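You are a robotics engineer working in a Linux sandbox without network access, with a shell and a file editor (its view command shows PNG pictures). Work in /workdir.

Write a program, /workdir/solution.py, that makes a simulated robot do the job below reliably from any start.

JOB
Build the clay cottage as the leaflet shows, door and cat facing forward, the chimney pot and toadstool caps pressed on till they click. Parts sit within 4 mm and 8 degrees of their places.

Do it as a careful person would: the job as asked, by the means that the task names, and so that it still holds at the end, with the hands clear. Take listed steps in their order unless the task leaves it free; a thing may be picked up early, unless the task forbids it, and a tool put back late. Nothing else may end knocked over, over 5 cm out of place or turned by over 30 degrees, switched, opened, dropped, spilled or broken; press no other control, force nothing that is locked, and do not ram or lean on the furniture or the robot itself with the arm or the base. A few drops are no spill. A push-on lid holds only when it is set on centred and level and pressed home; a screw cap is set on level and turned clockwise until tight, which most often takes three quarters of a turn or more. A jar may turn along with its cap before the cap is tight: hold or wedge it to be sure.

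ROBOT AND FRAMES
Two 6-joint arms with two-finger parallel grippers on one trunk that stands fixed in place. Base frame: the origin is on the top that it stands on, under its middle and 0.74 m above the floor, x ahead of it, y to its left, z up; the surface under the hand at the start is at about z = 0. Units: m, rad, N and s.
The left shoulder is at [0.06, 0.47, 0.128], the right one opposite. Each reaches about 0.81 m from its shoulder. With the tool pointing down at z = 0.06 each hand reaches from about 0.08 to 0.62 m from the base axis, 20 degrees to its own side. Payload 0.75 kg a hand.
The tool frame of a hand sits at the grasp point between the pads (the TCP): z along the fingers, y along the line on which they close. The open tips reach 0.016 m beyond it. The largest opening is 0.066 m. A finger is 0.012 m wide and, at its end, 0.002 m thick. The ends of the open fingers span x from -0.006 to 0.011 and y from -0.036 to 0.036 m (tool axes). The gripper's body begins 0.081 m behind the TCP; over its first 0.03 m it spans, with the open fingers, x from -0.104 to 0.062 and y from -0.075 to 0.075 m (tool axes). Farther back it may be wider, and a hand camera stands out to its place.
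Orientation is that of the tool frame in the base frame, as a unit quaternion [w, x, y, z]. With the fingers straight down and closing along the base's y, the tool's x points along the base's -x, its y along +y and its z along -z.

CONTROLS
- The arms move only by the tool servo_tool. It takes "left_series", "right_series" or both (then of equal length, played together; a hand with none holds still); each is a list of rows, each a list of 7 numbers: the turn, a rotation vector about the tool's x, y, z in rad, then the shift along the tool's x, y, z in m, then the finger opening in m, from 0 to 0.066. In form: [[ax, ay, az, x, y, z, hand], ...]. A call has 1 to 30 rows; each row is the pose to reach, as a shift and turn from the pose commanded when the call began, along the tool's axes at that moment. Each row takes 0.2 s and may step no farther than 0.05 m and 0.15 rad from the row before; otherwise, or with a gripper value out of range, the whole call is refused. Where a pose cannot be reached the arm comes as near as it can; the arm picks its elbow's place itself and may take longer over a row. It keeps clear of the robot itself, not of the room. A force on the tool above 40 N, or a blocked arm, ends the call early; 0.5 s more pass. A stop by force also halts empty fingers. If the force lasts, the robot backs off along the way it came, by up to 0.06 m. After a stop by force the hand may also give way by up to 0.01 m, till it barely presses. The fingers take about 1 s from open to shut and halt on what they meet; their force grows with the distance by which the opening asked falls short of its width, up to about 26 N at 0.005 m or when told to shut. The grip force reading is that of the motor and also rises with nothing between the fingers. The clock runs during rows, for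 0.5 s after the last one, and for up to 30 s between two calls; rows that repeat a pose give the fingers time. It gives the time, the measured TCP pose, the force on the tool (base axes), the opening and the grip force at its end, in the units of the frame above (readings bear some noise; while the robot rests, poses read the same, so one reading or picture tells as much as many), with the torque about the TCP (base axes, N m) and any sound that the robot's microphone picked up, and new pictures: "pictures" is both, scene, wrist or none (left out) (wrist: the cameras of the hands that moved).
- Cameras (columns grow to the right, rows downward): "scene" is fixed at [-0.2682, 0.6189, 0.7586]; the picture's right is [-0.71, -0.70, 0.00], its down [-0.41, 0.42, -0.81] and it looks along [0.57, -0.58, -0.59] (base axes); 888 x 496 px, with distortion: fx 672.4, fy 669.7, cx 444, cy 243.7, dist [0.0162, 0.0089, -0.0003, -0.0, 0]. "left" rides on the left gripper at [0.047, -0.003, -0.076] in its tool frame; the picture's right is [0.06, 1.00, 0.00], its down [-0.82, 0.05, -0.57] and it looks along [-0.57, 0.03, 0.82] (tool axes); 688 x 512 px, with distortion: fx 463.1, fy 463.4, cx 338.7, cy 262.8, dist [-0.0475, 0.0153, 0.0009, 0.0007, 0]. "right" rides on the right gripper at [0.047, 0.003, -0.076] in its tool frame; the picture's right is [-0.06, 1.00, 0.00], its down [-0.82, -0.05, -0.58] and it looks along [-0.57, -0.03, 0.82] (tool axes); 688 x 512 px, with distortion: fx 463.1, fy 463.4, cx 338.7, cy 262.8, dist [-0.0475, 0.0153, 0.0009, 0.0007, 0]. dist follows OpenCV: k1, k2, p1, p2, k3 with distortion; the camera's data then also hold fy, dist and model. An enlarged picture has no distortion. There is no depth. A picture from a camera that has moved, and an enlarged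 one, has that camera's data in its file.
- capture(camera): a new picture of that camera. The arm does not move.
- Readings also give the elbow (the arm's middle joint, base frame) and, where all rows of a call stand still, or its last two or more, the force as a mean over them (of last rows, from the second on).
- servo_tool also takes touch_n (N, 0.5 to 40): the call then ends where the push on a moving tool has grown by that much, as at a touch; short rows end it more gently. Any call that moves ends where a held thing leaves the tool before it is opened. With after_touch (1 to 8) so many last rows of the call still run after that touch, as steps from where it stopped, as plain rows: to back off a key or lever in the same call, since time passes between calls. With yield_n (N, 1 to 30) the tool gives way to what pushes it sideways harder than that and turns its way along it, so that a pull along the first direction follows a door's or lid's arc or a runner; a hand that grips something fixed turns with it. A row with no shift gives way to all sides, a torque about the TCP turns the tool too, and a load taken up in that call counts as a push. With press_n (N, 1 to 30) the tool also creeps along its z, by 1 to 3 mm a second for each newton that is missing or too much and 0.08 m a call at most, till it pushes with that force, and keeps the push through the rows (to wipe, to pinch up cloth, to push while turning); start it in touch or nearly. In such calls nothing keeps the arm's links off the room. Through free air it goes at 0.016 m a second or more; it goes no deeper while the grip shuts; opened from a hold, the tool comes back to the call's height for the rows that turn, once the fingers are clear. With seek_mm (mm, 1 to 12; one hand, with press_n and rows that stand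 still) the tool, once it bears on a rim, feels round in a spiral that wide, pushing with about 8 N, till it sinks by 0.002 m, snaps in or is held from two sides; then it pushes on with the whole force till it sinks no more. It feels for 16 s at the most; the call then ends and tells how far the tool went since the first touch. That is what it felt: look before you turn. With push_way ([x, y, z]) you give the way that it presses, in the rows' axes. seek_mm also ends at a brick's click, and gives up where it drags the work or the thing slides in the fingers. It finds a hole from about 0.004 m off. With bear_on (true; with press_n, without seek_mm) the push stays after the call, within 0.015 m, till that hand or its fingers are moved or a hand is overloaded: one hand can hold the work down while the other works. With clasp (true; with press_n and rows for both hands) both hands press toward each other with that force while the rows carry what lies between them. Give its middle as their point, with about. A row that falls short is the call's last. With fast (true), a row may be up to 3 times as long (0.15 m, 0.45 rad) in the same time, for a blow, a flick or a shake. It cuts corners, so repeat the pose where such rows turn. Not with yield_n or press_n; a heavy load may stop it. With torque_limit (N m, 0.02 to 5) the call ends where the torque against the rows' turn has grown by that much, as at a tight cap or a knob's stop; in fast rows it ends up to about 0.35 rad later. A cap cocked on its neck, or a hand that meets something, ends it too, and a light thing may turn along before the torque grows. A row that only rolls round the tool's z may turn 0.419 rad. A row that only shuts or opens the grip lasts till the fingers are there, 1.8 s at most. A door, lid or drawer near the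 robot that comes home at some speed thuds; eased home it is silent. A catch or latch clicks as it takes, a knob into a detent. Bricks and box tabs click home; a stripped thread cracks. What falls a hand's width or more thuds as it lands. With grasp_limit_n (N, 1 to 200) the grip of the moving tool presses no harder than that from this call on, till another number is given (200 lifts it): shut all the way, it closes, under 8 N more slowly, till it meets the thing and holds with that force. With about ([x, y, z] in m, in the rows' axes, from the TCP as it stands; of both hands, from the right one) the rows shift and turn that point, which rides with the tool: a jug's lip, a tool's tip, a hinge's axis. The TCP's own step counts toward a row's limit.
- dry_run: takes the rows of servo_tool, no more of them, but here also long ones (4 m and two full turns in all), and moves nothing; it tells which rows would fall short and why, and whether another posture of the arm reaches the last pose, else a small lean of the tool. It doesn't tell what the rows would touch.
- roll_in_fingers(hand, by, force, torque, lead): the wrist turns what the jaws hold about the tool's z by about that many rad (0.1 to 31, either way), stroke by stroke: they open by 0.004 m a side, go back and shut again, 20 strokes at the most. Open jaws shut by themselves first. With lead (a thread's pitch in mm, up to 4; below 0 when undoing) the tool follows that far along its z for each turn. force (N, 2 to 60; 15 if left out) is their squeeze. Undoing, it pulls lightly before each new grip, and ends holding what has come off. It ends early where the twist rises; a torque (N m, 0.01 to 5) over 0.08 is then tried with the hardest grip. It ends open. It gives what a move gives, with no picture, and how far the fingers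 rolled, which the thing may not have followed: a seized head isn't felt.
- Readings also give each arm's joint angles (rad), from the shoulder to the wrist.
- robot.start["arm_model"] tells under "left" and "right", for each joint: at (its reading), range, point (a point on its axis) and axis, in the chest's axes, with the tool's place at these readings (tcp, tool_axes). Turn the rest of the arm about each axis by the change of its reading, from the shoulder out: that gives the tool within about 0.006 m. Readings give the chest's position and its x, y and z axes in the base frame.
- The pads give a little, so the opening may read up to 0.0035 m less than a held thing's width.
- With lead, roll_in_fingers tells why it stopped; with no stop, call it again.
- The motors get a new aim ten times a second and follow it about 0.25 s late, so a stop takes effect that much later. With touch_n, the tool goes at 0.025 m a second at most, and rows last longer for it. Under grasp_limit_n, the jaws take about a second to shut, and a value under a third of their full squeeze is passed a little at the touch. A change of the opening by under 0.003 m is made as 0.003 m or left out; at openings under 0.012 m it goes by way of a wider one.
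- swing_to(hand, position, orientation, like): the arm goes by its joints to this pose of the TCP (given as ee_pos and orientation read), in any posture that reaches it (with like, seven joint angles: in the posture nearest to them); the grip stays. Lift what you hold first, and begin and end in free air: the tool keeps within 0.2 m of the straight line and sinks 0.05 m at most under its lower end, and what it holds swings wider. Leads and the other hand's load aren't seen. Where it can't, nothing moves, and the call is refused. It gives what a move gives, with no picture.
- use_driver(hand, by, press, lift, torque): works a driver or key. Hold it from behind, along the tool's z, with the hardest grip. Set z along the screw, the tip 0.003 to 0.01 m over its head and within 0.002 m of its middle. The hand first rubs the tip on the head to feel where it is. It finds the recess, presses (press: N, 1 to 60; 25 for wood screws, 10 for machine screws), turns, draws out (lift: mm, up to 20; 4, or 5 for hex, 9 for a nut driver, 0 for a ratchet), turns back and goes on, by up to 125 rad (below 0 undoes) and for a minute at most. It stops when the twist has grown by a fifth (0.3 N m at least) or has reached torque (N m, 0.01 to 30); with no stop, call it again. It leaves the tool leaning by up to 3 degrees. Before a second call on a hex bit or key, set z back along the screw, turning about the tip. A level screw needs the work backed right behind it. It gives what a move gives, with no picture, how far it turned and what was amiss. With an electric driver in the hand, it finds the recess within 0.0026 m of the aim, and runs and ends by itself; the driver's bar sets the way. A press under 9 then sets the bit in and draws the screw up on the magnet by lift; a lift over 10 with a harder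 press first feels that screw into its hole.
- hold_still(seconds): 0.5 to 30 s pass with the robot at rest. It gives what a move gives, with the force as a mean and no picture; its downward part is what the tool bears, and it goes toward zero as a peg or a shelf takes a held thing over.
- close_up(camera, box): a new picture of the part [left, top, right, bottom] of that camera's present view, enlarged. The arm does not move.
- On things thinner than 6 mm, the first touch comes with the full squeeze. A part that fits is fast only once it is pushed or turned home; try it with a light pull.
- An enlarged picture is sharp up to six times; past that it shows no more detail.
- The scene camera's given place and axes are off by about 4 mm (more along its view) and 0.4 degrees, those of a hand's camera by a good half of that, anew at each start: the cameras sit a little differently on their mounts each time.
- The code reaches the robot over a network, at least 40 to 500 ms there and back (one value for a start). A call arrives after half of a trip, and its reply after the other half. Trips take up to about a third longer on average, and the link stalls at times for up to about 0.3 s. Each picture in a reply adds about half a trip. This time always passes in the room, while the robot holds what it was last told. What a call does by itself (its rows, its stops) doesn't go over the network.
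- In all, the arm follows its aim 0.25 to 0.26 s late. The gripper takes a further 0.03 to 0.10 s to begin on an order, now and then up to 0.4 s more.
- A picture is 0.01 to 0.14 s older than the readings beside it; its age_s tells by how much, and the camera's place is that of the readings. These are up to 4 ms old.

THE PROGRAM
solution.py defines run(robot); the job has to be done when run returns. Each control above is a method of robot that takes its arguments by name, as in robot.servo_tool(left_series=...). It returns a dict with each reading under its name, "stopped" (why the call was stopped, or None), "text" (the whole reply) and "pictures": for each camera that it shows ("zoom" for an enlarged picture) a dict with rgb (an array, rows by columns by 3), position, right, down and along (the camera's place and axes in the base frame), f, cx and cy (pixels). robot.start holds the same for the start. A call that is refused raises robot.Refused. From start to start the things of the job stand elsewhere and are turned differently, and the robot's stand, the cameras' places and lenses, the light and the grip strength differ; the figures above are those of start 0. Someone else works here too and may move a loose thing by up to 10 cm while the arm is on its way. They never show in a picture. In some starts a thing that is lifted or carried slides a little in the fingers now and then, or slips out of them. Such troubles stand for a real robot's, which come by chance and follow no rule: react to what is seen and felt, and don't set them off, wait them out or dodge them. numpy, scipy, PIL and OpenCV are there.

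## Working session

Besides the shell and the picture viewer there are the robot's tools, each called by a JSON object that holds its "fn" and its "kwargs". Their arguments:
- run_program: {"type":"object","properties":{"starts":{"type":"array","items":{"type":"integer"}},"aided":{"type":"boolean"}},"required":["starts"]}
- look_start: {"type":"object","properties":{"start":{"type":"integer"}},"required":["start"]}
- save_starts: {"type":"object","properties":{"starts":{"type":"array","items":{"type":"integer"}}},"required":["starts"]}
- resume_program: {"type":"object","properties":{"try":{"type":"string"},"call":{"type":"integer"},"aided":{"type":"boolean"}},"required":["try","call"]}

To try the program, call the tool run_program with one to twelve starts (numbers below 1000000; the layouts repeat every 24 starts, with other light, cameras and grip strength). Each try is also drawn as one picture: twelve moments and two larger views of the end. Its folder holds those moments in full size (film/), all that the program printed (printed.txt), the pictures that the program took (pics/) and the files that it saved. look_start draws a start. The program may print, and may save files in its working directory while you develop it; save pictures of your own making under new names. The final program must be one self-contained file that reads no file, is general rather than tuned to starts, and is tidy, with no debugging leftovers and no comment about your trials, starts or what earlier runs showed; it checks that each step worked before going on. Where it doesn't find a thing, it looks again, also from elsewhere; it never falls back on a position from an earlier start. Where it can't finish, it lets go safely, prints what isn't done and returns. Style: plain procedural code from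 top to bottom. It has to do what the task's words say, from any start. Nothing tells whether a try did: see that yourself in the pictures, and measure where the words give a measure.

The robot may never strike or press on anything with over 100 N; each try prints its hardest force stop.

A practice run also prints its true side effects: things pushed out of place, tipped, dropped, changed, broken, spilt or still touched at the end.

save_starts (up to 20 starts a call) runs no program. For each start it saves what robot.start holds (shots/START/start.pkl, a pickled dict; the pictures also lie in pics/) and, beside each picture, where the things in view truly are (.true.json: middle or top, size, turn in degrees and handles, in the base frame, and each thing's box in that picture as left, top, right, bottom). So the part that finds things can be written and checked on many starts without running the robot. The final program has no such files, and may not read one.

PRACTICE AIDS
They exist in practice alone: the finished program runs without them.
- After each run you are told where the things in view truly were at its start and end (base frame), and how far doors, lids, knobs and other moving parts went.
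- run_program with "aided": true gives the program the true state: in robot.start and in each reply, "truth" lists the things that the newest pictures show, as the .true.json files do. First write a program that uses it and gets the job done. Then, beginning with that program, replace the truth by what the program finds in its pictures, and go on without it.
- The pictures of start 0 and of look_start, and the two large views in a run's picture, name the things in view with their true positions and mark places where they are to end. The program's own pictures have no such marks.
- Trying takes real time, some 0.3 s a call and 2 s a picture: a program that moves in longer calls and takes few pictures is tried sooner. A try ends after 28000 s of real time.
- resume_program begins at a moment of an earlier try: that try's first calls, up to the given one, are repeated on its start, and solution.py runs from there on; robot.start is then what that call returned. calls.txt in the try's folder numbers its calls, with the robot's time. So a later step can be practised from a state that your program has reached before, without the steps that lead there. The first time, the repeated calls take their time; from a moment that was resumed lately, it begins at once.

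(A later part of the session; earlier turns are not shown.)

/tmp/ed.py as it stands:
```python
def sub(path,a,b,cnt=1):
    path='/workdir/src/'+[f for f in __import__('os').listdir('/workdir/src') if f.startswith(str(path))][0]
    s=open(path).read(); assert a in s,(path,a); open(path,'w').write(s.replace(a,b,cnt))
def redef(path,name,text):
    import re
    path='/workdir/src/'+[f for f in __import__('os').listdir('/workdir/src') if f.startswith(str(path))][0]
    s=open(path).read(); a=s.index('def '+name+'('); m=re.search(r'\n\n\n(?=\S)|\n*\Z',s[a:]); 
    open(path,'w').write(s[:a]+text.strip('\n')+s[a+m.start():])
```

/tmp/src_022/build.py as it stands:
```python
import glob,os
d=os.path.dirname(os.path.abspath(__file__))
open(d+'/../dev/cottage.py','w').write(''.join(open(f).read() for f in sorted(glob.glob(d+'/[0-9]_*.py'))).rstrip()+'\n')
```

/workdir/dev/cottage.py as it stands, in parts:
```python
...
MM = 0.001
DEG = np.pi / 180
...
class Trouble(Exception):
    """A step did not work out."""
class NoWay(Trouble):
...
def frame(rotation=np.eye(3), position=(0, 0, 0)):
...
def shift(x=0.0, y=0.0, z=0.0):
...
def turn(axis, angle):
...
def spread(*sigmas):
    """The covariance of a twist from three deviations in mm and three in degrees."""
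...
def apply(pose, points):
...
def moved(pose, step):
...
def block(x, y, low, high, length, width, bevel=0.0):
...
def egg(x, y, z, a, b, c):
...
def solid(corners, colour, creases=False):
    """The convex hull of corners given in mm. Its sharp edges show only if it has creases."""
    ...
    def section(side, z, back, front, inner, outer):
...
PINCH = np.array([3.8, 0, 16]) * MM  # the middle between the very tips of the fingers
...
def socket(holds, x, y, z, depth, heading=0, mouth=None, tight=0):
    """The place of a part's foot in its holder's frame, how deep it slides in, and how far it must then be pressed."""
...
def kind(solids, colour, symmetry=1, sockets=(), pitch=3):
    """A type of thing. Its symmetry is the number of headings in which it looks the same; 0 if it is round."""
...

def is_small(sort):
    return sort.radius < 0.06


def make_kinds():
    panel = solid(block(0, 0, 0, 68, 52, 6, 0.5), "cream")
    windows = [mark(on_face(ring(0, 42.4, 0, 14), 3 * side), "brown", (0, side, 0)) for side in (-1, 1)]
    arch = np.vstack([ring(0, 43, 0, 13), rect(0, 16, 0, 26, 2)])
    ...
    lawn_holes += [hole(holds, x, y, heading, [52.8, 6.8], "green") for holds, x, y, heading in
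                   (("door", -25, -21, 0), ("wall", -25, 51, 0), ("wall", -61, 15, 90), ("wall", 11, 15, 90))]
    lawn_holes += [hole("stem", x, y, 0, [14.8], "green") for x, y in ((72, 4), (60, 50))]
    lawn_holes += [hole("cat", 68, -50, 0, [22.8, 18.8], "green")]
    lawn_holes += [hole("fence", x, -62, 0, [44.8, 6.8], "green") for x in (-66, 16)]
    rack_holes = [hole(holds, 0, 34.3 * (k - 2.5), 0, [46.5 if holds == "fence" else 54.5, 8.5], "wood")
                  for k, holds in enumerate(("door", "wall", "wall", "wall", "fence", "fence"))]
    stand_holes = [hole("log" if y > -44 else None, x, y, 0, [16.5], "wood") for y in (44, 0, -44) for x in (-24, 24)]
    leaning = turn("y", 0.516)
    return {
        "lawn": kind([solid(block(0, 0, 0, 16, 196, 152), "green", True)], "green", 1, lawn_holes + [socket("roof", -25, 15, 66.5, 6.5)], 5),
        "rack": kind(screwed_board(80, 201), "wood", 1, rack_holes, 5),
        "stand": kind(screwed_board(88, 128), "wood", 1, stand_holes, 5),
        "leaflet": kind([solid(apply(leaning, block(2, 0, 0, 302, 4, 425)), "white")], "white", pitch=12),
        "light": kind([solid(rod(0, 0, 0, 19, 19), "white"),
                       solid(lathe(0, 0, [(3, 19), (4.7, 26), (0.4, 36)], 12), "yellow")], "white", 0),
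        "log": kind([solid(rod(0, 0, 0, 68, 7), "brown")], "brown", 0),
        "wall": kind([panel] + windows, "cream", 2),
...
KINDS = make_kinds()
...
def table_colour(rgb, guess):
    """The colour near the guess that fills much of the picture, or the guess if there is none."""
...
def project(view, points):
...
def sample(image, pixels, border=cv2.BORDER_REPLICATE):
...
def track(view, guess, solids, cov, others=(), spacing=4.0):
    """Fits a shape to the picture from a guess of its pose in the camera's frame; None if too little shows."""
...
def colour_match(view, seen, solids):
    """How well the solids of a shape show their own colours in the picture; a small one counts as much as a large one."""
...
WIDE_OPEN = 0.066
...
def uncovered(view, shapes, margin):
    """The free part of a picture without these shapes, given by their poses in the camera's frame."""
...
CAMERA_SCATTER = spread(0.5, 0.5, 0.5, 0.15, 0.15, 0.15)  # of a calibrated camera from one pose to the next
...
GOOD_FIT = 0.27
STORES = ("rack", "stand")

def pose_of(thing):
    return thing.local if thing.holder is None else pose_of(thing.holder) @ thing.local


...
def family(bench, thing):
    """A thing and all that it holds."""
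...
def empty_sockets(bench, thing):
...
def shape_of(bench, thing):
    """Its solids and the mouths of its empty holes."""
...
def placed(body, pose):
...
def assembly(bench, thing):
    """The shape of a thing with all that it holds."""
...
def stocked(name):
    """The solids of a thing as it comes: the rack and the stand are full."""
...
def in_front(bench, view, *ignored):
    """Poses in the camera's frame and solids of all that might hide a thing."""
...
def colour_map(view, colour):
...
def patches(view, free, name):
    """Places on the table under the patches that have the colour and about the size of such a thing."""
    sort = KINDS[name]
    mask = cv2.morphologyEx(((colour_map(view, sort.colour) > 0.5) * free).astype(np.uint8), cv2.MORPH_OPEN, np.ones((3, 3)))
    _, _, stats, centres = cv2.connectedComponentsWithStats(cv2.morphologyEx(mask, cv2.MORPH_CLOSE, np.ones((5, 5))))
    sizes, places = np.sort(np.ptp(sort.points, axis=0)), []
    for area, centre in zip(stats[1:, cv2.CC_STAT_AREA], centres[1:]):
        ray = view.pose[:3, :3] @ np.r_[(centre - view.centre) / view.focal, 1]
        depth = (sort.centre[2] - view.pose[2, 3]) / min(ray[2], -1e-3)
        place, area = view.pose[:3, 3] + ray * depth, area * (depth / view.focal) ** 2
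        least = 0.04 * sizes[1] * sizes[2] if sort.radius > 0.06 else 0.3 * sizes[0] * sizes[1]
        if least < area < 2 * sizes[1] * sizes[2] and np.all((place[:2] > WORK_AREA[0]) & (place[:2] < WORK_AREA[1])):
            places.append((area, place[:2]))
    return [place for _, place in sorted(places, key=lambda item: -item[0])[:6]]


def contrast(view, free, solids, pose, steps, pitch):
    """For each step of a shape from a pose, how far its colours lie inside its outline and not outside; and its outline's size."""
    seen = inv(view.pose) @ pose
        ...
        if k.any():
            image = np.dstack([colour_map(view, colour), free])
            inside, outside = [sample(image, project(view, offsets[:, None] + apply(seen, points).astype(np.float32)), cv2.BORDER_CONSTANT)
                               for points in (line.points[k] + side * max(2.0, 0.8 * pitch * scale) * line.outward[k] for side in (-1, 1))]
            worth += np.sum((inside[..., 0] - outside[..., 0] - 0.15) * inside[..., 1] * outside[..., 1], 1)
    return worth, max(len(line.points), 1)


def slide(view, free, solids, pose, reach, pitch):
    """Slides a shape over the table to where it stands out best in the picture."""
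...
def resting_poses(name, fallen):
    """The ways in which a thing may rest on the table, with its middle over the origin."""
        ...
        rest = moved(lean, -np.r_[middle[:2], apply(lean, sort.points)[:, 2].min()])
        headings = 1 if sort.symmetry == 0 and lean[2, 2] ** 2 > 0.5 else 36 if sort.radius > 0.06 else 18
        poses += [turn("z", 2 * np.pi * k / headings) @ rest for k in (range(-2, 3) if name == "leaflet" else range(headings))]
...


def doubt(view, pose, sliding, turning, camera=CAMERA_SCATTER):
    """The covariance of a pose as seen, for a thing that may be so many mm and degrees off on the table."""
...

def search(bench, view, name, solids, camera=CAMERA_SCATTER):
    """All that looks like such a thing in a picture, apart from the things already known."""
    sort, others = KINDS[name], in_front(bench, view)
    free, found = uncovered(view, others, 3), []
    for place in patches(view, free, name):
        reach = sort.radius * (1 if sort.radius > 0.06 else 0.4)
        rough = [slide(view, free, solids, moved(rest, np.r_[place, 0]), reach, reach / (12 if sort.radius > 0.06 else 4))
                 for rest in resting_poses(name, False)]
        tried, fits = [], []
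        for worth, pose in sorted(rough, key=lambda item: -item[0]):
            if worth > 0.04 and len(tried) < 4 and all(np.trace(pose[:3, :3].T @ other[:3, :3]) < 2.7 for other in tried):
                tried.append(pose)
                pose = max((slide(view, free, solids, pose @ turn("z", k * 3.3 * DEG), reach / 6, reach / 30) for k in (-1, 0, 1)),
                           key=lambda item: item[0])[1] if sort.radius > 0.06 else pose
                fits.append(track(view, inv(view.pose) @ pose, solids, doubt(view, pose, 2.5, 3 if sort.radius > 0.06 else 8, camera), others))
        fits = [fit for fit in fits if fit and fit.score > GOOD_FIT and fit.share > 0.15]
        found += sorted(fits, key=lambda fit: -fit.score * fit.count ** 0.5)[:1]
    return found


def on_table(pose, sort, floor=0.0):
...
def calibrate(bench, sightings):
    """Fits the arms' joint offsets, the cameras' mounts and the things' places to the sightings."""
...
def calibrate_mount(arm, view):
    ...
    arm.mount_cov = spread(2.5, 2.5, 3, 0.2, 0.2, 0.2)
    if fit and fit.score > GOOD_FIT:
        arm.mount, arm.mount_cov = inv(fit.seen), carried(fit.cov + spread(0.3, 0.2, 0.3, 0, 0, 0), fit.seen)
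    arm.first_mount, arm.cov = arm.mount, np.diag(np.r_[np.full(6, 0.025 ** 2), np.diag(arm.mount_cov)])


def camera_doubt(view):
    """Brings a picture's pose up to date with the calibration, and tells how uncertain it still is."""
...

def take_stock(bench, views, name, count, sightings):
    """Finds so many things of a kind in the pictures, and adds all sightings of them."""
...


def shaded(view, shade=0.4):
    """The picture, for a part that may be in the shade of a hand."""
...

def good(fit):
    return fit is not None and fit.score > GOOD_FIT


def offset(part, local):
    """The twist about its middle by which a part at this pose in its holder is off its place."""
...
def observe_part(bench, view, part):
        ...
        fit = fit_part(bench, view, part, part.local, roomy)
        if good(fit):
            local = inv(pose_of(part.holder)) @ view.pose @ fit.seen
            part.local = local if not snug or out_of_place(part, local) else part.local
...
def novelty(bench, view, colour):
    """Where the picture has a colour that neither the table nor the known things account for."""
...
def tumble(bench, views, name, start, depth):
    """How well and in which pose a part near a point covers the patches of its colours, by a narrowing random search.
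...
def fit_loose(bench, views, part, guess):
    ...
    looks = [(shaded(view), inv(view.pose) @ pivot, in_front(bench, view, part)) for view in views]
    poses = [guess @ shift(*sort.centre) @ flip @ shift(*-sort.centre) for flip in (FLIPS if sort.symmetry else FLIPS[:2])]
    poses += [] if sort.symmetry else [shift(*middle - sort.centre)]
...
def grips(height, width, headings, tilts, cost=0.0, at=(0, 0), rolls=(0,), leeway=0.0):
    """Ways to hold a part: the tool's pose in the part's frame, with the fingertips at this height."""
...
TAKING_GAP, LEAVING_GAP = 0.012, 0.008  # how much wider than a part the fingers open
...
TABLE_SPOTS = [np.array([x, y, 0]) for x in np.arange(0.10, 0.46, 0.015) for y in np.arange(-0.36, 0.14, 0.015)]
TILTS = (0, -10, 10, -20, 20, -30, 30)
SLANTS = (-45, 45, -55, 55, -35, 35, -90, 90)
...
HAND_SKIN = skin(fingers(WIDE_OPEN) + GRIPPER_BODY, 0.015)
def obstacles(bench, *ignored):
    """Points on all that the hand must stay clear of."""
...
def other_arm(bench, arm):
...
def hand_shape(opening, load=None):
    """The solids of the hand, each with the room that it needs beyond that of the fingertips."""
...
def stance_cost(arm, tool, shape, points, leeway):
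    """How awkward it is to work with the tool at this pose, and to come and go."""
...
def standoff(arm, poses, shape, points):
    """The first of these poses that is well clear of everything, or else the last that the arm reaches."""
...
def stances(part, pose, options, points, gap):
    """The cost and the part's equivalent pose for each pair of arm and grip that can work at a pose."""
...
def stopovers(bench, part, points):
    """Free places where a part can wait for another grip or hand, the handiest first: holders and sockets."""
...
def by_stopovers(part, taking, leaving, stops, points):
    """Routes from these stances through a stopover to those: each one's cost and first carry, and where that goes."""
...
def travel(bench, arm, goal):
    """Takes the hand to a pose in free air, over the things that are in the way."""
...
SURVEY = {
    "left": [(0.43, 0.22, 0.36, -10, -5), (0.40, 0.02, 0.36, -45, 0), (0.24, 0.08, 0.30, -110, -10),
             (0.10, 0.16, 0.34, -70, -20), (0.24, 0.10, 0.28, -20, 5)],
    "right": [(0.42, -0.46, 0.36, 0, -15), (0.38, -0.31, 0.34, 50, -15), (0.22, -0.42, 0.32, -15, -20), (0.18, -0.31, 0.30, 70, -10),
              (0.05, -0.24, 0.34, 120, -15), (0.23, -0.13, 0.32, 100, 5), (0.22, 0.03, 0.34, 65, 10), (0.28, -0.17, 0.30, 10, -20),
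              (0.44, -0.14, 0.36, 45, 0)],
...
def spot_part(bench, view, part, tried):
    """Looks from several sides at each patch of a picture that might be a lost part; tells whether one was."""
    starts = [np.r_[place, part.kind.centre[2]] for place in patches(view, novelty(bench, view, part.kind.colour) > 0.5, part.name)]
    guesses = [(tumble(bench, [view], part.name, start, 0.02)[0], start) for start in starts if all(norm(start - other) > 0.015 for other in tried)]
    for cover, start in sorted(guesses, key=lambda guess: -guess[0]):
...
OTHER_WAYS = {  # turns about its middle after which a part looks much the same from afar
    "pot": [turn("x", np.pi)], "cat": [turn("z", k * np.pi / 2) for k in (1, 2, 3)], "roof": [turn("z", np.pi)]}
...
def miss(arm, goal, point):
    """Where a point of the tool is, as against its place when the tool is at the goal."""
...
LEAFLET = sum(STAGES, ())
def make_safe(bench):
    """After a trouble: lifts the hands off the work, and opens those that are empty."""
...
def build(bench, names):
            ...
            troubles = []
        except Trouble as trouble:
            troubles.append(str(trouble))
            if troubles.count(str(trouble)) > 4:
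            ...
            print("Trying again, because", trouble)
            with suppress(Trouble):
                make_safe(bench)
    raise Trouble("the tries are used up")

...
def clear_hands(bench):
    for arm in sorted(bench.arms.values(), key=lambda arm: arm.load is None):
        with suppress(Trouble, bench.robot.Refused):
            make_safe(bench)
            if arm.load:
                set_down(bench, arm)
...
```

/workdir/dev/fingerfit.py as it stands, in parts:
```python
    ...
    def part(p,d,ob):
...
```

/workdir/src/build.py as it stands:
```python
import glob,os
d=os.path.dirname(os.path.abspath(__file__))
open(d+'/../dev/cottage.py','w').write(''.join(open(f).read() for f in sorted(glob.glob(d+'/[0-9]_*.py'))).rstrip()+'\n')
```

```bash
cd /workdir; awk 'length>132{print FILENAME":"FNR": "$0}' src/[1-8]*.py | sed 's/^src\///; s/_[a-z]*\.py//'; cat dev/part.py; python3 -c "import black" 2>&1 | tail -1
```

```text
2:79:     bosses = [solid(section(s, -46, -24, 27, 3.5, 42) + section(s, -57, -30, 35, 3.5, 42) + section(s, -64, -30, 35, 3.5, 42), "black")
2:94:     return Record(holds=holds, seat=shift(x * MM, y * MM, z * MM) @ turn("z", heading * DEG), depth=depth * MM, mouth=mouth, tight=tight * MM)
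2:105:     return [solid(block(0, 0, 0, 16, width, length), "wood", True)] + [solid(block(0, end * (length / 2 + 11), 0, 2, 24, 22), "steel") for end in (-1, 1)]
2:139:         cat += [solid(lathe(5.6 * side, -2, [(3.2, 46), (0.2, 54)], 10), "orange"), solid(egg(4.15 * side, -9.3, 43, 1.1, 1.1, 1.1), "black"),
2:153:         "lawn": kind([solid(block(0, 0, 0, 16, 196, 152), "green", True)], "green", 1, lawn_holes + [socket("roof", -25, 15, 66.5, 6.5)], 5),
4:24:                   trim=np.zeros(6), opening=WIDE_OPEN, asked=WIDE_OPEN, table=table_colour(rgb, grey), load=None, parked=True, failures=[])
4:100:         lens, plain = [np.array([[picture["f"], 0, picture["cx"]], [0, picture[key], picture["cy"]], [0, 0, 1]]) for key in ("fy", "f")]
5:67:     return shape_of(bench, thing) + [placed(body, part.local) for part in bench.things if part.holder is thing for body in assembly(bench, part)]
5:121:             inside, outside = [sample(image, project(view, offsets[:, None] + apply(seen, points).astype(np.float32)), cv2.BORDER_CONSTANT)
5:122:                                for points in (line.points[k] + side * max(2.0, 0.8 * pitch * scale) * line.outward[k] for side in (-1, 1))]
5:169:                 fits.append(track(view, inv(view.pose) @ pose, solids, doubt(view, pose, 2.5, 3 if sort.radius > 0.06 else 8, camera), others))
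5:265:             for other in sorted(views, key=lambda other: (other.arm is not view.arm, norm(other.pose[:3, 3] - view.pose[:3, 3])))[1:]:
5:268:                 again = track(other, inv(other.pose) @ thing.local, stocked(name), doubt(other, thing.local, 2, 1, cov), in_front(bench, other, thing))
5:313:     return track(shaded(view), inv(view.pose) @ pose_of(part.holder) @ local, part.kind.solids, cov, in_front(bench, view, part), 3.0)
5:374:     guesses = [shift(*PINCH) @ turn("y", angle * DEG) @ shift(*-PINCH) @ part.taken for angle in (0, -12, 12, -25, 25, -40, 40, -60, 60)]
5:442:         cover, pose = 8 * worth[best[0]] / len(views) / len(points), frame(matrices[best[0]], middles[best[0]]) @ shift(*-sort.centre)
5:470:             fits.append(Record(score=worth / len(views), pose=pivot @ local, floor=floor if square else None, merit=match / 2 + 0.1 * square))
6:28:     "pot": grips(13, 17.8, [0], (-75, -65, -55, -45), -4) + grips(13, 17.8, [0], (-110, -90), -7) + grips(13, 17.8, [0], TILTS[:3] + (45, 55)),
6:51: # The controller keeps a hand off the arms' feet and the trunk: a point of the tool, one of the robot, and about their least distance.
6:52: GUARDS = np.array([[*point, 60, y, 13, least] for y in (-470, 470) for point, least in (((0, 30, -25), 152), ((0, -30, -25), 152), ((-20, 0, -150), 215))]
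6:69:     return np.vstack([obstacles(bench, *(family(bench, arm.load) if arm.load else ())), apply(other_arm(bench, arm).local, HAND_SKIN)])
6:118:     return min(((stance_cost(arm, pose @ tool, shape, points, leeway), pose) for pose in poses), key=lambda item: item[0], default=(np.inf, pose))
6:163:     return [(None, Record(seat=moved(rest, spot), depth=0, tight=0, floor=spot[2])) for spot in free_spots(part, points, spots) for rest in rests]
6:168:     fitting = ("door", "wall") if part.name in ("door", "wall") else ("fence", "door", "wall") if part.name == "fence" else (part.name,)
6:169:     stops = [(store, place) for store in bench.things if store.name in STORES for place in empty_sockets(bench, store) if place.holds in fitting]
6:202:             routes += by_stopovers(part, taking, stances(part, goal, options, points, LEAVING_GAP), stopovers(bench, part, points), points)
6:237:     ways += [way[:1] + [np.array([(ends[0][0] + ends[1][0]) / 2, -0.35, 1.75, 0, 1.7, (ends[0][5] + ends[1][5]) / 2])] + way[1:] for way in ways[3:]]
7:8:     "right": [(0.42, -0.46, 0.36, 0, -15), (0.38, -0.31, 0.34, 50, -15), (0.22, -0.42, 0.32, -15, -20), (0.18, -0.31, 0.30, 70, -10),
7:76:     guesses = [(tumble(bench, [view], part.name, start, 0.02)[0], start) for start in starts if all(norm(start - other) > 0.015 for other in tried)]
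7:105:     looks += sorted([(side, np.array([x, y, 0]), 0) for side in SURVEY for x, y, *_ in SURVEY[side]], key=lambda look: norm(look[1] - last))
7:131:     poses = [part.local @ shift(*part.kind.centre) @ flip @ shift(*-part.kind.centre) for flip in [np.eye(4)] + OTHER_WAYS[part.name]]
7:132:     fits = [track(view, inv(view.pose) @ pose, part.kind.solids, doubt(view, pose, 1.5, 6) + spread(0, 0, 0, 2, 2, 0), in_front(bench, view, part))
7:136:     part.local, part.known_way_round = view.pose @ max(filter(None, fits), key=lambda fit: fit.score + colour_match(view, fit.seen, part.kind.solids) / 2).seen, True
7:241:     travel(bench, arm, standoff(arm, [planned @ shift(z=-back) for back in np.arange(0.04, 0.12, 0.01)], hand_shape(WIDE_OPEN), obstacles(bench)))
7:328:         if bench.clicks > clicks or not place.depth or (0.55 * place.depth < -off[2] < place.depth + place.tight + 0.004 and norm(off[:2]) < 0.008):
7:413:     plan = min(stances(part, pose_of(part), options, obstacles(bench, part), 0), key=lambda plan: plan.cost + 3 * plan.grip.cost, default=None)
7:429:         start = start - np.linalg.solve(lever, np.r_[0.6 * miss(arm, tool, PINCH)[:2].clip(-0.001, 0.001), 0, 0, 0, 0]) * (force < 16)
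8:50:     return sorted([item for item in places if item[1].holds in names], key=lambda item: (LEAFLET.index(item[1].holds), item[2] is None))
from devrun import *
import devrun
class Done(Exception): pass
def go(robot,state,steps,hook=None):
    def h(b):
        w=C.work; n=[0]
        def work(*a):
            n[0]+=1
            if n[0]>steps: raise Done
            return w(*a)
        C.work=work
        if hook: hook(b)
    try: devrun.go(robot,state,h)
    except Done: pass
ModuleNotFoundError: No module named 'black'
```

```bash
cd /workdir; cp -r src /tmp/src_before; cp dev/cottage.py /tmp/cottage_before.py; python3 - <<'E'
import sys; sys.path.insert(0,'dev')
from ed import *
sub(2,'''    bosses = [solid(section(s, -46, -24, 27, 3.5, 42) + section(s, -57, -30, 35, 3.5, 42) + section(s, -64, -30, 35, 3.5, 42), "black")
              for s in (-1, 1)]''','''    bosses = [solid(section(s, -46, -24, 27, 3.5, 42) + section(s, -57, -30, 35, 3.5, 42)
                    + section(s, -64, -30, 35, 3.5, 42), "black") for s in (-1, 1)]''')
sub(2,'''    return Record(holds=holds, seat=shift(x * MM, y * MM, z * MM) @ turn("z", heading * DEG), depth=depth * MM, mouth=mouth, tight=tight * MM)''',
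'''    seat = shift(x * MM, y * MM, z * MM) @ turn("z", heading * DEG)
    return Record(holds=holds, seat=seat, depth=depth * MM, mouth=mouth, tight=tight * MM)''')
sub(2,'''    return [solid(block(0, 0, 0, 16, width, length), "wood", True)] + [solid(block(0, end * (length / 2 + 11), 0, 2, 24, 22), "steel") for end in (-1, 1)]''',
'''    brackets = [solid(block(0, end * (length / 2 + 11), 0, 2, 24, 22), "steel") for end in (-1, 1)]
    return [solid(block(0, 0, 0, 16, width, length), "wood", True)] + brackets''')
sub(2,'''"orange"), solid(egg(4.15 * side, -9.3, 43, 1.1, 1.1, 1.1), "black"),
''','''"orange"),
                solid(egg(4.15 * side, -9.3, 43, 1.1, 1.1, 1.1), "black"),
''')
sub(2,'''"green", 1, lawn_holes + [socket("roof", -25, 15, 66.5, 6.5)], 5),''','''"green", 1, lawn_holes + [house_top], 5),''')
sub(2,'''    leaning = turn("y", 0.516)
''','''    house_top, leaning = socket("roof", -25, 15, 66.5, 6.5), turn("y", 0.516)
''')
sub(2,'''def is_small(sort):
    return sort.radius < 0.06
''','''def is_small(sort):
    return sort.radius < 0.06


def about_middle(sort, rotation):
    return shift(*sort.centre) @ rotation @ shift(*-sort.centre)
''')
sub(4,'''                  trim=np.zeros(6), opening=WIDE_OPEN, asked=WIDE_OPEN, table=table_colour(rgb, grey), load=None, parked=True, failures=[])''',
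'''                  trim=np.zeros(6), opening=WIDE_OPEN, asked=WIDE_OPEN, table=table_colour(rgb, grey),
                  load=None, parked=True, failures=[])''')
sub(4,'''[0, 0, 1]]) for key in ("fy", "f")]''','''[0, 0, 1]])
                       for key in ("fy", "f")]''')
sub(5,'''    return shape_of(bench, thing) + [placed(body, part.local) for part in bench.things if part.holder is thing for body in assembly(bench, part)]''',
'''    parts = [part for part in bench.things if part.holder is thing]
    return shape_of(bench, thing) + [placed(body, part.local) for part in parts for body in assembly(bench, part)]''')
sub(5,'''            image = np.dstack([colour_map(view, colour), free])
            inside, outside = [sample(image, project(view, offsets[:, None] + apply(seen, points).astype(np.float32)), cv2.BORDER_CONSTANT)
                               for points in (line.points[k] + side * max(2.0, 0.8 * pitch * scale) * line.outward[k] for side in (-1, 1))]
''','''            image, across = np.dstack([colour_map(view, colour), free]), max(2.0, 0.8 * pitch * scale) * line.outward[k]
            sides = [apply(seen, line.points[k] + side * across).astype(np.float32) for side in (-1, 1)]
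            inside, outside = [sample(image, project(view, offsets[:, None] + points), cv2.BORDER_CONSTANT) for points in sides]
''')
redef(5,'search','''
def search(bench, view, name, solids, camera=CAMERA_SCATTER):
    """All that looks like such a thing in a picture, apart from the things already known."""
    sort, others = KINDS[name], in_front(bench, view)
    free, found = uncovered(view, others, 3), []
    reach, steps, turning = (0.4 * sort.radius, 4, 8) if is_small(sort) else (sort.radius, 12, 3)
    for place in patches(view, free, name):
        rests = [moved(rest, np.r_[place, 0]) for rest in resting_poses(name, False)]
        tried, fits = [], []
        for worth, pose in sorted((slide(view, free, solids, rest, reach, reach / steps) for rest in rests), key=lambda item: -item[0]):
            if worth > 0.04 and len(tried) < 4 and all(np.trace(pose[:3, :3].T @ other[:3, :3]) < 2.7 for other in tried):
                tried.append(pose)
                if not is_small(sort):
                    finer = [slide(view, free, solids, pose @ turn("z", k * 3.3 * DEG), reach / 6, reach / 30) for k in (-1, 0, 1)]
                    pose = max(finer, key=lambda item: item[0])[1]
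                fits.append(track(view, inv(view.pose) @ pose, solids, doubt(view, pose, 2.5, turning, camera), others))
        fits = [fit for fit in fits if good(fit) and fit.share > 0.15]
        found += sorted(fits, key=lambda fit: -fit.score * fit.count ** 0.5)[:1]
    return found
'''.replace('''        for worth, pose in sorted((slide(view, free, solids, rest, reach, reach / steps) for rest in rests), key=lambda item: -item[0]):''','''        rough = [slide(view, free, solids, rest, reach, reach / steps) for rest in rests]
        for worth, pose in sorted(rough, key=lambda item: -item[0]):'''))
sub(5,'''def good(fit):
    return fit is not None and fit.score > GOOD_FIT


''','')
sub(5,'''def pose_of(thing):''','''def good(fit):
    return fit is not None and fit.score > GOOD_FIT


def pose_of(thing):''')
sub(5,'least = 0.04 * sizes[1] * sizes[2] if sort.radius > 0.06 else 0.3 * sizes[0] * sizes[1]','least = 0.3 * sizes[0] * sizes[1] if is_small(sort) else 0.04 * sizes[1] * sizes[2]')
sub(5,'else 36 if sort.radius > 0.06 else 18','else 18 if is_small(sort) else 36')
sub(5,'''    if fit and fit.score > GOOD_FIT:
        arm.mount''','''    if good(fit):
        arm.mount''')
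sub(5,'''            for other in sorted(views, key=lambda other: (other.arm is not view.arm, norm(other.pose[:3, 3] - view.pose[:3, 3])))[1:]:
                calibrate(bench, sightings)
                cov = camera_doubt(other)
                again = track(other, inv(other.pose) @ thing.local, stocked(name), doubt(other, thing.local, 2, 1, cov), in_front(bench, other, thing))
                if again and again.score > GOOD_FIT and again.share > 0.15:
                    sightings.append(Record(view=other, thing=thing, fit=again))
''','''            sight_again(bench, views, sightings)
''')
sub(5,'''def take_stock(''','''def sight_again(bench, views, sightings):
    """Adds the other sightings of the thing sighted last, from the nearest picture on, calibrating as it goes."""
    first, thing = sightings[-1].view, sightings[-1].thing
    for view in sorted(views, key=lambda view: (view.arm is not first.arm, norm(view.pose[:3, 3] - first.pose[:3, 3])))[1:]:
        calibrate(bench, sightings)
        camera = camera_doubt(view)
        cov = doubt(view, thing.local, 2, 1, camera)
        fit = track(view, inv(view.pose) @ thing.local, stocked(thing.name), cov, in_front(bench, view, thing))
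        if good(fit) and fit.share > 0.15:
            sightings.append(Record(view=view, thing=thing, fit=fit))


def take_stock(''')
sub(5,'''    return track(shaded(view), inv(view.pose) @ pose_of(part.holder) @ local, part.kind.solids, cov, in_front(bench, view, part), 3.0)''',
'''    guess = inv(view.pose) @ pose_of(part.holder) @ local
    return track(shaded(view), guess, part.kind.solids, cov, in_front(bench, view, part), 3.0)''')
sub(5,'''    guesses = [shift(*PINCH) @ turn("y", angle * DEG) @ shift(*-PINCH) @ part.taken for angle in (0, -12, 12, -25, 25, -40, 40, -60, 60)]''',
'''    swings = (0, -12, 12, -25, 25, -40, 40, -60, 60)
    guesses = [shift(*PINCH) @ turn("y", angle * DEG) @ shift(*-PINCH) @ part.taken for angle in swings]''')
sub(5,'''        cover, pose = 8 * worth[best[0]] / len(views) / len(points), frame(matrices[best[0]], middles[best[0]]) @ shift(*-sort.centre)''',
'''        cover = 8 * worth[best[0]] / len(views) / len(points)
        pose = frame(matrices[best[0]], middles[best[0]]) @ shift(*-sort.centre)''')
sub(5,'''floor=floor if square else None, merit=''','''floor=floor if square else None,
                               merit=''')
sub(5,'guess @ shift(*sort.centre) @ flip @ shift(*-sort.centre) for','guess @ about_middle(sort, flip) for')
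sub(6,''' + grips(13, 17.8, [0], TILTS[:3] + (45, 55)),''','''
    + grips(13, 17.8, [0], TILTS[:3] + (45, 55)),''')
sub(6,'''# The controller keeps a hand off the arms' feet and the trunk: a point of the tool, one of the robot, and about their least distance.
GUARDS = np.array([[*point, 60, y, 13, least] for y in (-470, 470) for point, least in''','''# The controller keeps a hand off the arms' feet and the trunk: a point of the tool, one of the robot, and their least distance.
GUARDS = np.array([[*point, 60, y, 13, least] for y in (-470, 470)
                   for point, least in''')
sub(6,'''    return np.vstack([obstacles(bench, *(family(bench, arm.load) if arm.load else ())), apply(other_arm(bench, arm).local, HAND_SKIN)])''',
'''    held = family(bench, arm.load) if arm.load else []
    return np.vstack([obstacles(bench, *held), apply(other_arm(bench, arm).local, HAND_SKIN)])''')
sub(6,'''    return min(((stance_cost(arm, pose @ tool, shape, points, leeway), pose) for pose in poses), key=lambda item: item[0], default=(np.inf, pose))''',
'''    costs = [stance_cost(arm, spun @ tool, shape, points, leeway) for spun in poses]
    return min(zip(costs, poses), key=lambda item: item[0], default=(np.inf, pose))''')
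sub(6,'''floor=spot[2])) for spot in free_spots''','''floor=spot[2]))
            for spot in free_spots''')
sub(6,'''    fitting = ("door", "wall") if part.name in ("door", "wall") else ("fence", "door", "wall") if part.name == "fence" else (part.name,)
    stops = [(store, place) for store in bench.things if store.name in STORES for place in empty_sockets(bench, store) if place.holds in fitting]
    if part.name in ("door", "wall", "fence", "log"):
        return stops
''','''    if part.name in STORED_IN:
        stores = [thing for thing in bench.things if thing.name in STORES]
        return [(store, place) for store in stores for place in empty_sockets(bench, store) if place.holds in STORED_IN[part.name]]
''')
sub(6,'''TILTS = (0,''','''STORED_IN = {"door": ("door", "wall"), "wall": ("door", "wall"), "fence": ("fence", "door", "wall"), "log": ("log",)}
TILTS = (0,''')
sub(6,'''            routes += by_stopovers(part, taking, stances(part, goal, options, points, LEAVING_GAP), stopovers(bench, part, points), points)''',
'''            leaving = stances(part, goal, options, points, LEAVING_GAP)
            routes += by_stopovers(part, taking, leaving, stopovers(bench, part, points), points)''')
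sub(6,'''    ways += [way[:1] + [np.array([(ends[0][0] + ends[1][0]) / 2, -0.35, 1.75, 0, 1.7, (ends[0][5] + ends[1][5]) / 2])] + way[1:] for way in ways[3:]]''',
'''    drawn_in = np.array([(ends[0][0] + ends[1][0]) / 2, -0.35, 1.75, 0, 1.7, (ends[0][5] + ends[1][5]) / 2])
    ways += [way[:1] + [drawn_in] + way[1:] for way in ways[3:]]''')
sub(7,'''(0.22, -0.42, 0.32, -15, -20), (0.18, -0.31, 0.30, 70, -10),
              (0.05, -0.24, 0.34, 120, -15), (0.23, -0.13, 0.32, 100, 5), (0.22, 0.03, 0.34, 65, 10), (0.28, -0.17, 0.30, 10, -20),
              (0.44,''','''(0.22, -0.42, 0.32, -15, -20),
              (0.18, -0.31, 0.30, 70, -10), (0.05, -0.24, 0.34, 120, -15), (0.23, -0.13, 0.32, 100, 5),
              (0.22, 0.03, 0.34, 65, 10), (0.28, -0.17, 0.30, 10, -20), (0.44,''')
sub(7,'''    starts = [np.r_[place, part.kind.centre[2]] for place in patches(view, novelty(bench, view, part.kind.colour) > 0.5, part.name)]
    guesses = [(tumble(bench, [view], part.name, start, 0.02)[0], start) for start in starts if all(norm(start - other) > 0.015 for other in tried)]''',
'''    places = patches(view, novelty(bench, view, part.kind.colour) > 0.5, part.name)
    starts = [np.r_[place, part.kind.centre[2]] for place in places if all(norm(place - other[:2]) > 0.015 for other in tried)]
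    guesses = [(tumble(bench, [view], part.name, start, 0.02)[0], start) for start in starts]''')
sub(7,'''    looks += sorted([(side, np.array([x, y, 0]), 0) for side in SURVEY for x, y, *_ in SURVEY[side]], key=lambda look: norm(look[1] - last))
    for side, target, around in looks:''','''    farther = [(side, np.array([x, y, 0]), 0) for side in SURVEY for x, y, *_ in SURVEY[side]]
    for side, target, around in looks + sorted(farther, key=lambda look: norm(look[1] - last)):''')
sub(7,'''    poses = [part.local @ shift(*part.kind.centre) @ flip @ shift(*-part.kind.centre) for flip in [np.eye(4)] + OTHER_WAYS[part.name]]
    fits = [track(view, inv(view.pose) @ pose, part.kind.solids, doubt(view, pose, 1.5, 6) + spread(0, 0, 0, 2, 2, 0), in_front(bench, view, part))
            for pose in poses]
''','''    poses = [part.local] + [part.local @ about_middle(part.kind, flip) for flip in OTHER_WAYS[part.name]]
    solids, hiding, rocking = part.kind.solids, in_front(bench, view, part), spread(0, 0, 0, 2, 2, 0)
    fits = [track(view, inv(view.pose) @ pose, solids, doubt(view, pose, 1.5, 6) + rocking, hiding) for pose in poses]
''')
sub(7,'''    part.local, part.known_way_round = view.pose @ max(filter(None, fits), key=lambda fit: fit.score + colour_match(view, fit.seen, part.kind.solids) / 2).seen, True''',
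'''    best = max(filter(None, fits), key=lambda fit: fit.score + colour_match(view, fit.seen, solids) / 2)
    part.local, part.known_way_round = view.pose @ best.seen, True''')
sub(7,'''    travel(bench, arm, standoff(arm, [planned @ shift(z=-back) for back in np.arange(0.04, 0.12, 0.01)], hand_shape(WIDE_OPEN), obstacles(bench)))''',
'''    hovers = [planned @ shift(z=-back) for back in np.arange(0.04, 0.12, 0.01)]
    travel(bench, arm, standoff(arm, hovers, hand_shape(WIDE_OPEN), obstacles(bench)))''')
sub(7,'''        if bench.clicks > clicks or not place.depth or (0.55 * place.depth < -off[2] < place.depth + place.tight + 0.004 and norm(off[:2]) < 0.008):''',
'''        sunk = 0.55 * place.depth < -off[2] < place.depth + place.tight + 0.004 and norm(off[:2]) < 0.008
        if sunk or bench.clicks > clicks or not place.depth:''')
sub(7,'''    plan = min(stances(part, pose_of(part), options, obstacles(bench, part), 0), key=lambda plan: plan.cost + 3 * plan.grip.cost, default=None)
    if plan is None:
        raise Trouble("no hand can press on the " + part.name)
''','''    plans = stances(part, pose_of(part), options, obstacles(bench, part), 0)
    if not plans:
        raise Trouble("no hand can press on the " + part.name)
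    plan = min(plans, key=lambda plan: plan.cost + 3 * plan.grip.cost)
''')
sub(7,'''        start = start - np.linalg.solve(lever, np.r_[0.6 * miss(arm, tool, PINCH)[:2].clip(-0.001, 0.001), 0, 0, 0, 0]) * (force < 16)
''','''        if force < 16:
            start = start - np.linalg.solve(lever, np.r_[0.6 * miss(arm, tool, PINCH)[:2].clip(-0.001, 0.001), 0, 0, 0, 0])
''')
sub(8,'''    return sorted([item for item in places if item[1].holds in names], key=lambda item: (LEAFLET.index(item[1].holds), item[2] is None))''',
'''    places = [item for item in places if item[1].holds in names]
    return sorted(places, key=lambda item: (LEAFLET.index(item[1].holds), item[2] is None))''')
sub(8,'''        except Trouble as trouble:
            troubles''','''        except (Trouble, bench.robot.Refused) as trouble:
            troubles''')
sub(8,'''            with suppress(Trouble):
                make_safe(bench)
    raise''','''            with suppress(Trouble, bench.robot.Refused):
                make_safe(bench)
    raise''')
E
python3 src/build.py; python3 dev/unused.py; awk 'length>132{print FNR": "$0}' dev/cottage.py; grep -n "radius > 0.06\|radius < 0" dev/cottage.py; (cd dev; python3 surv.py 034_start70 035_start72 | cut -c1-420; python3 why.py 034_start70:385:pot); grep ^survey runs/035_start72/log.txt
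```

```text
unused def run
longest 132 over 140: 0 over 120: 63
268:    return sort.radius < 0.06
1560:    view = enlarge(bench, view, middle_of(part), 2.5) if part.kind.radius < 0.04 else view
034_start70 24s [('lawn', [154.0, -127.0], -91), ('rack', [218.0, 144.0], 1), ('stand', [230.0, -336.0], 1), ('roof', [339.0, 283.0], 105), ('leaflet', [553.0, -58.0], 0), ('cap', [409.0, -172.0], -3), ('cap', [129.0, -267.0], -4), ('cat', [413.0, -268.0], 66), ('pot', [583.0, -343.0], -21), ('light', [100.0, 43.0], 7), ('stem', [408.0, -398.0], 14), ('stem', [363.0, -249.0], -48)]
035_start72 29s [('lawn', [153.0, -129.0], 13), ('rack', [206.0, 94.0], 0), ('stand', [212.0, -387.0], 0), ('roof', [373.0, 75.0], -68), ('leaflet', [548.0, -152.0], 0), ('cap', [324.0, -347.0], 0), ('cap', [380.0, -234.0], 1), ('cat', [320.0, -236.0], 106), ('pot', [412.0, -170.0], 26), ('light', [130.0, 23.0], -2), ('stem', [383.0, -388.0], -13), ('stem', [212.0, -257.0], -7)]
034_start70:385:pot [ 583. -343.   10.] axis [ 0.94 -0.35  0.  ] taking [] free [('r', -110), ('r', -90), ('r', 90), ('r', 110), ('r', -125), ('r', 125), ('r', -135), ('r', 135), ('r', 145), ('r', 90), ('r', 90)]
   no hand can carry the pot to its place 13s
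survey [('lawn', [153.0, -129.0], 13), ('rack', [206.0, 94.0], 0), ('stand', [212.0, -387.0], 0), ('roof', [373.0, 75.0], -68), ('leaflet', [548.0, -152.0], 0), ('cap', [324.0, -347.0], -1), ('cap', [380.0, -234.0], 1), ('cat', [320.0, -236.0], 105), ('pot', [412.0, -170.0], 26), ('light', [130.0, 23.0], -2), ('stem', [383.0, -388.0], -14), ('stem', [212.0, -257.0], -9)]
```

```bash
cd /workdir; ls; python3 src/build.py; wc -l dev/cottage.py; python3 dev/unused.py; cat solution.py | head -30
```

```text
dev
pics
runs
shots
solution.py
src
start0
v
2026 dev/cottage.py
unused def run
longest 132 over 140: 0 over 120: 63
import sys; sys.path.insert(0,'/workdir/dev')
import devrun
def run(robot): devrun.go(robot)
```

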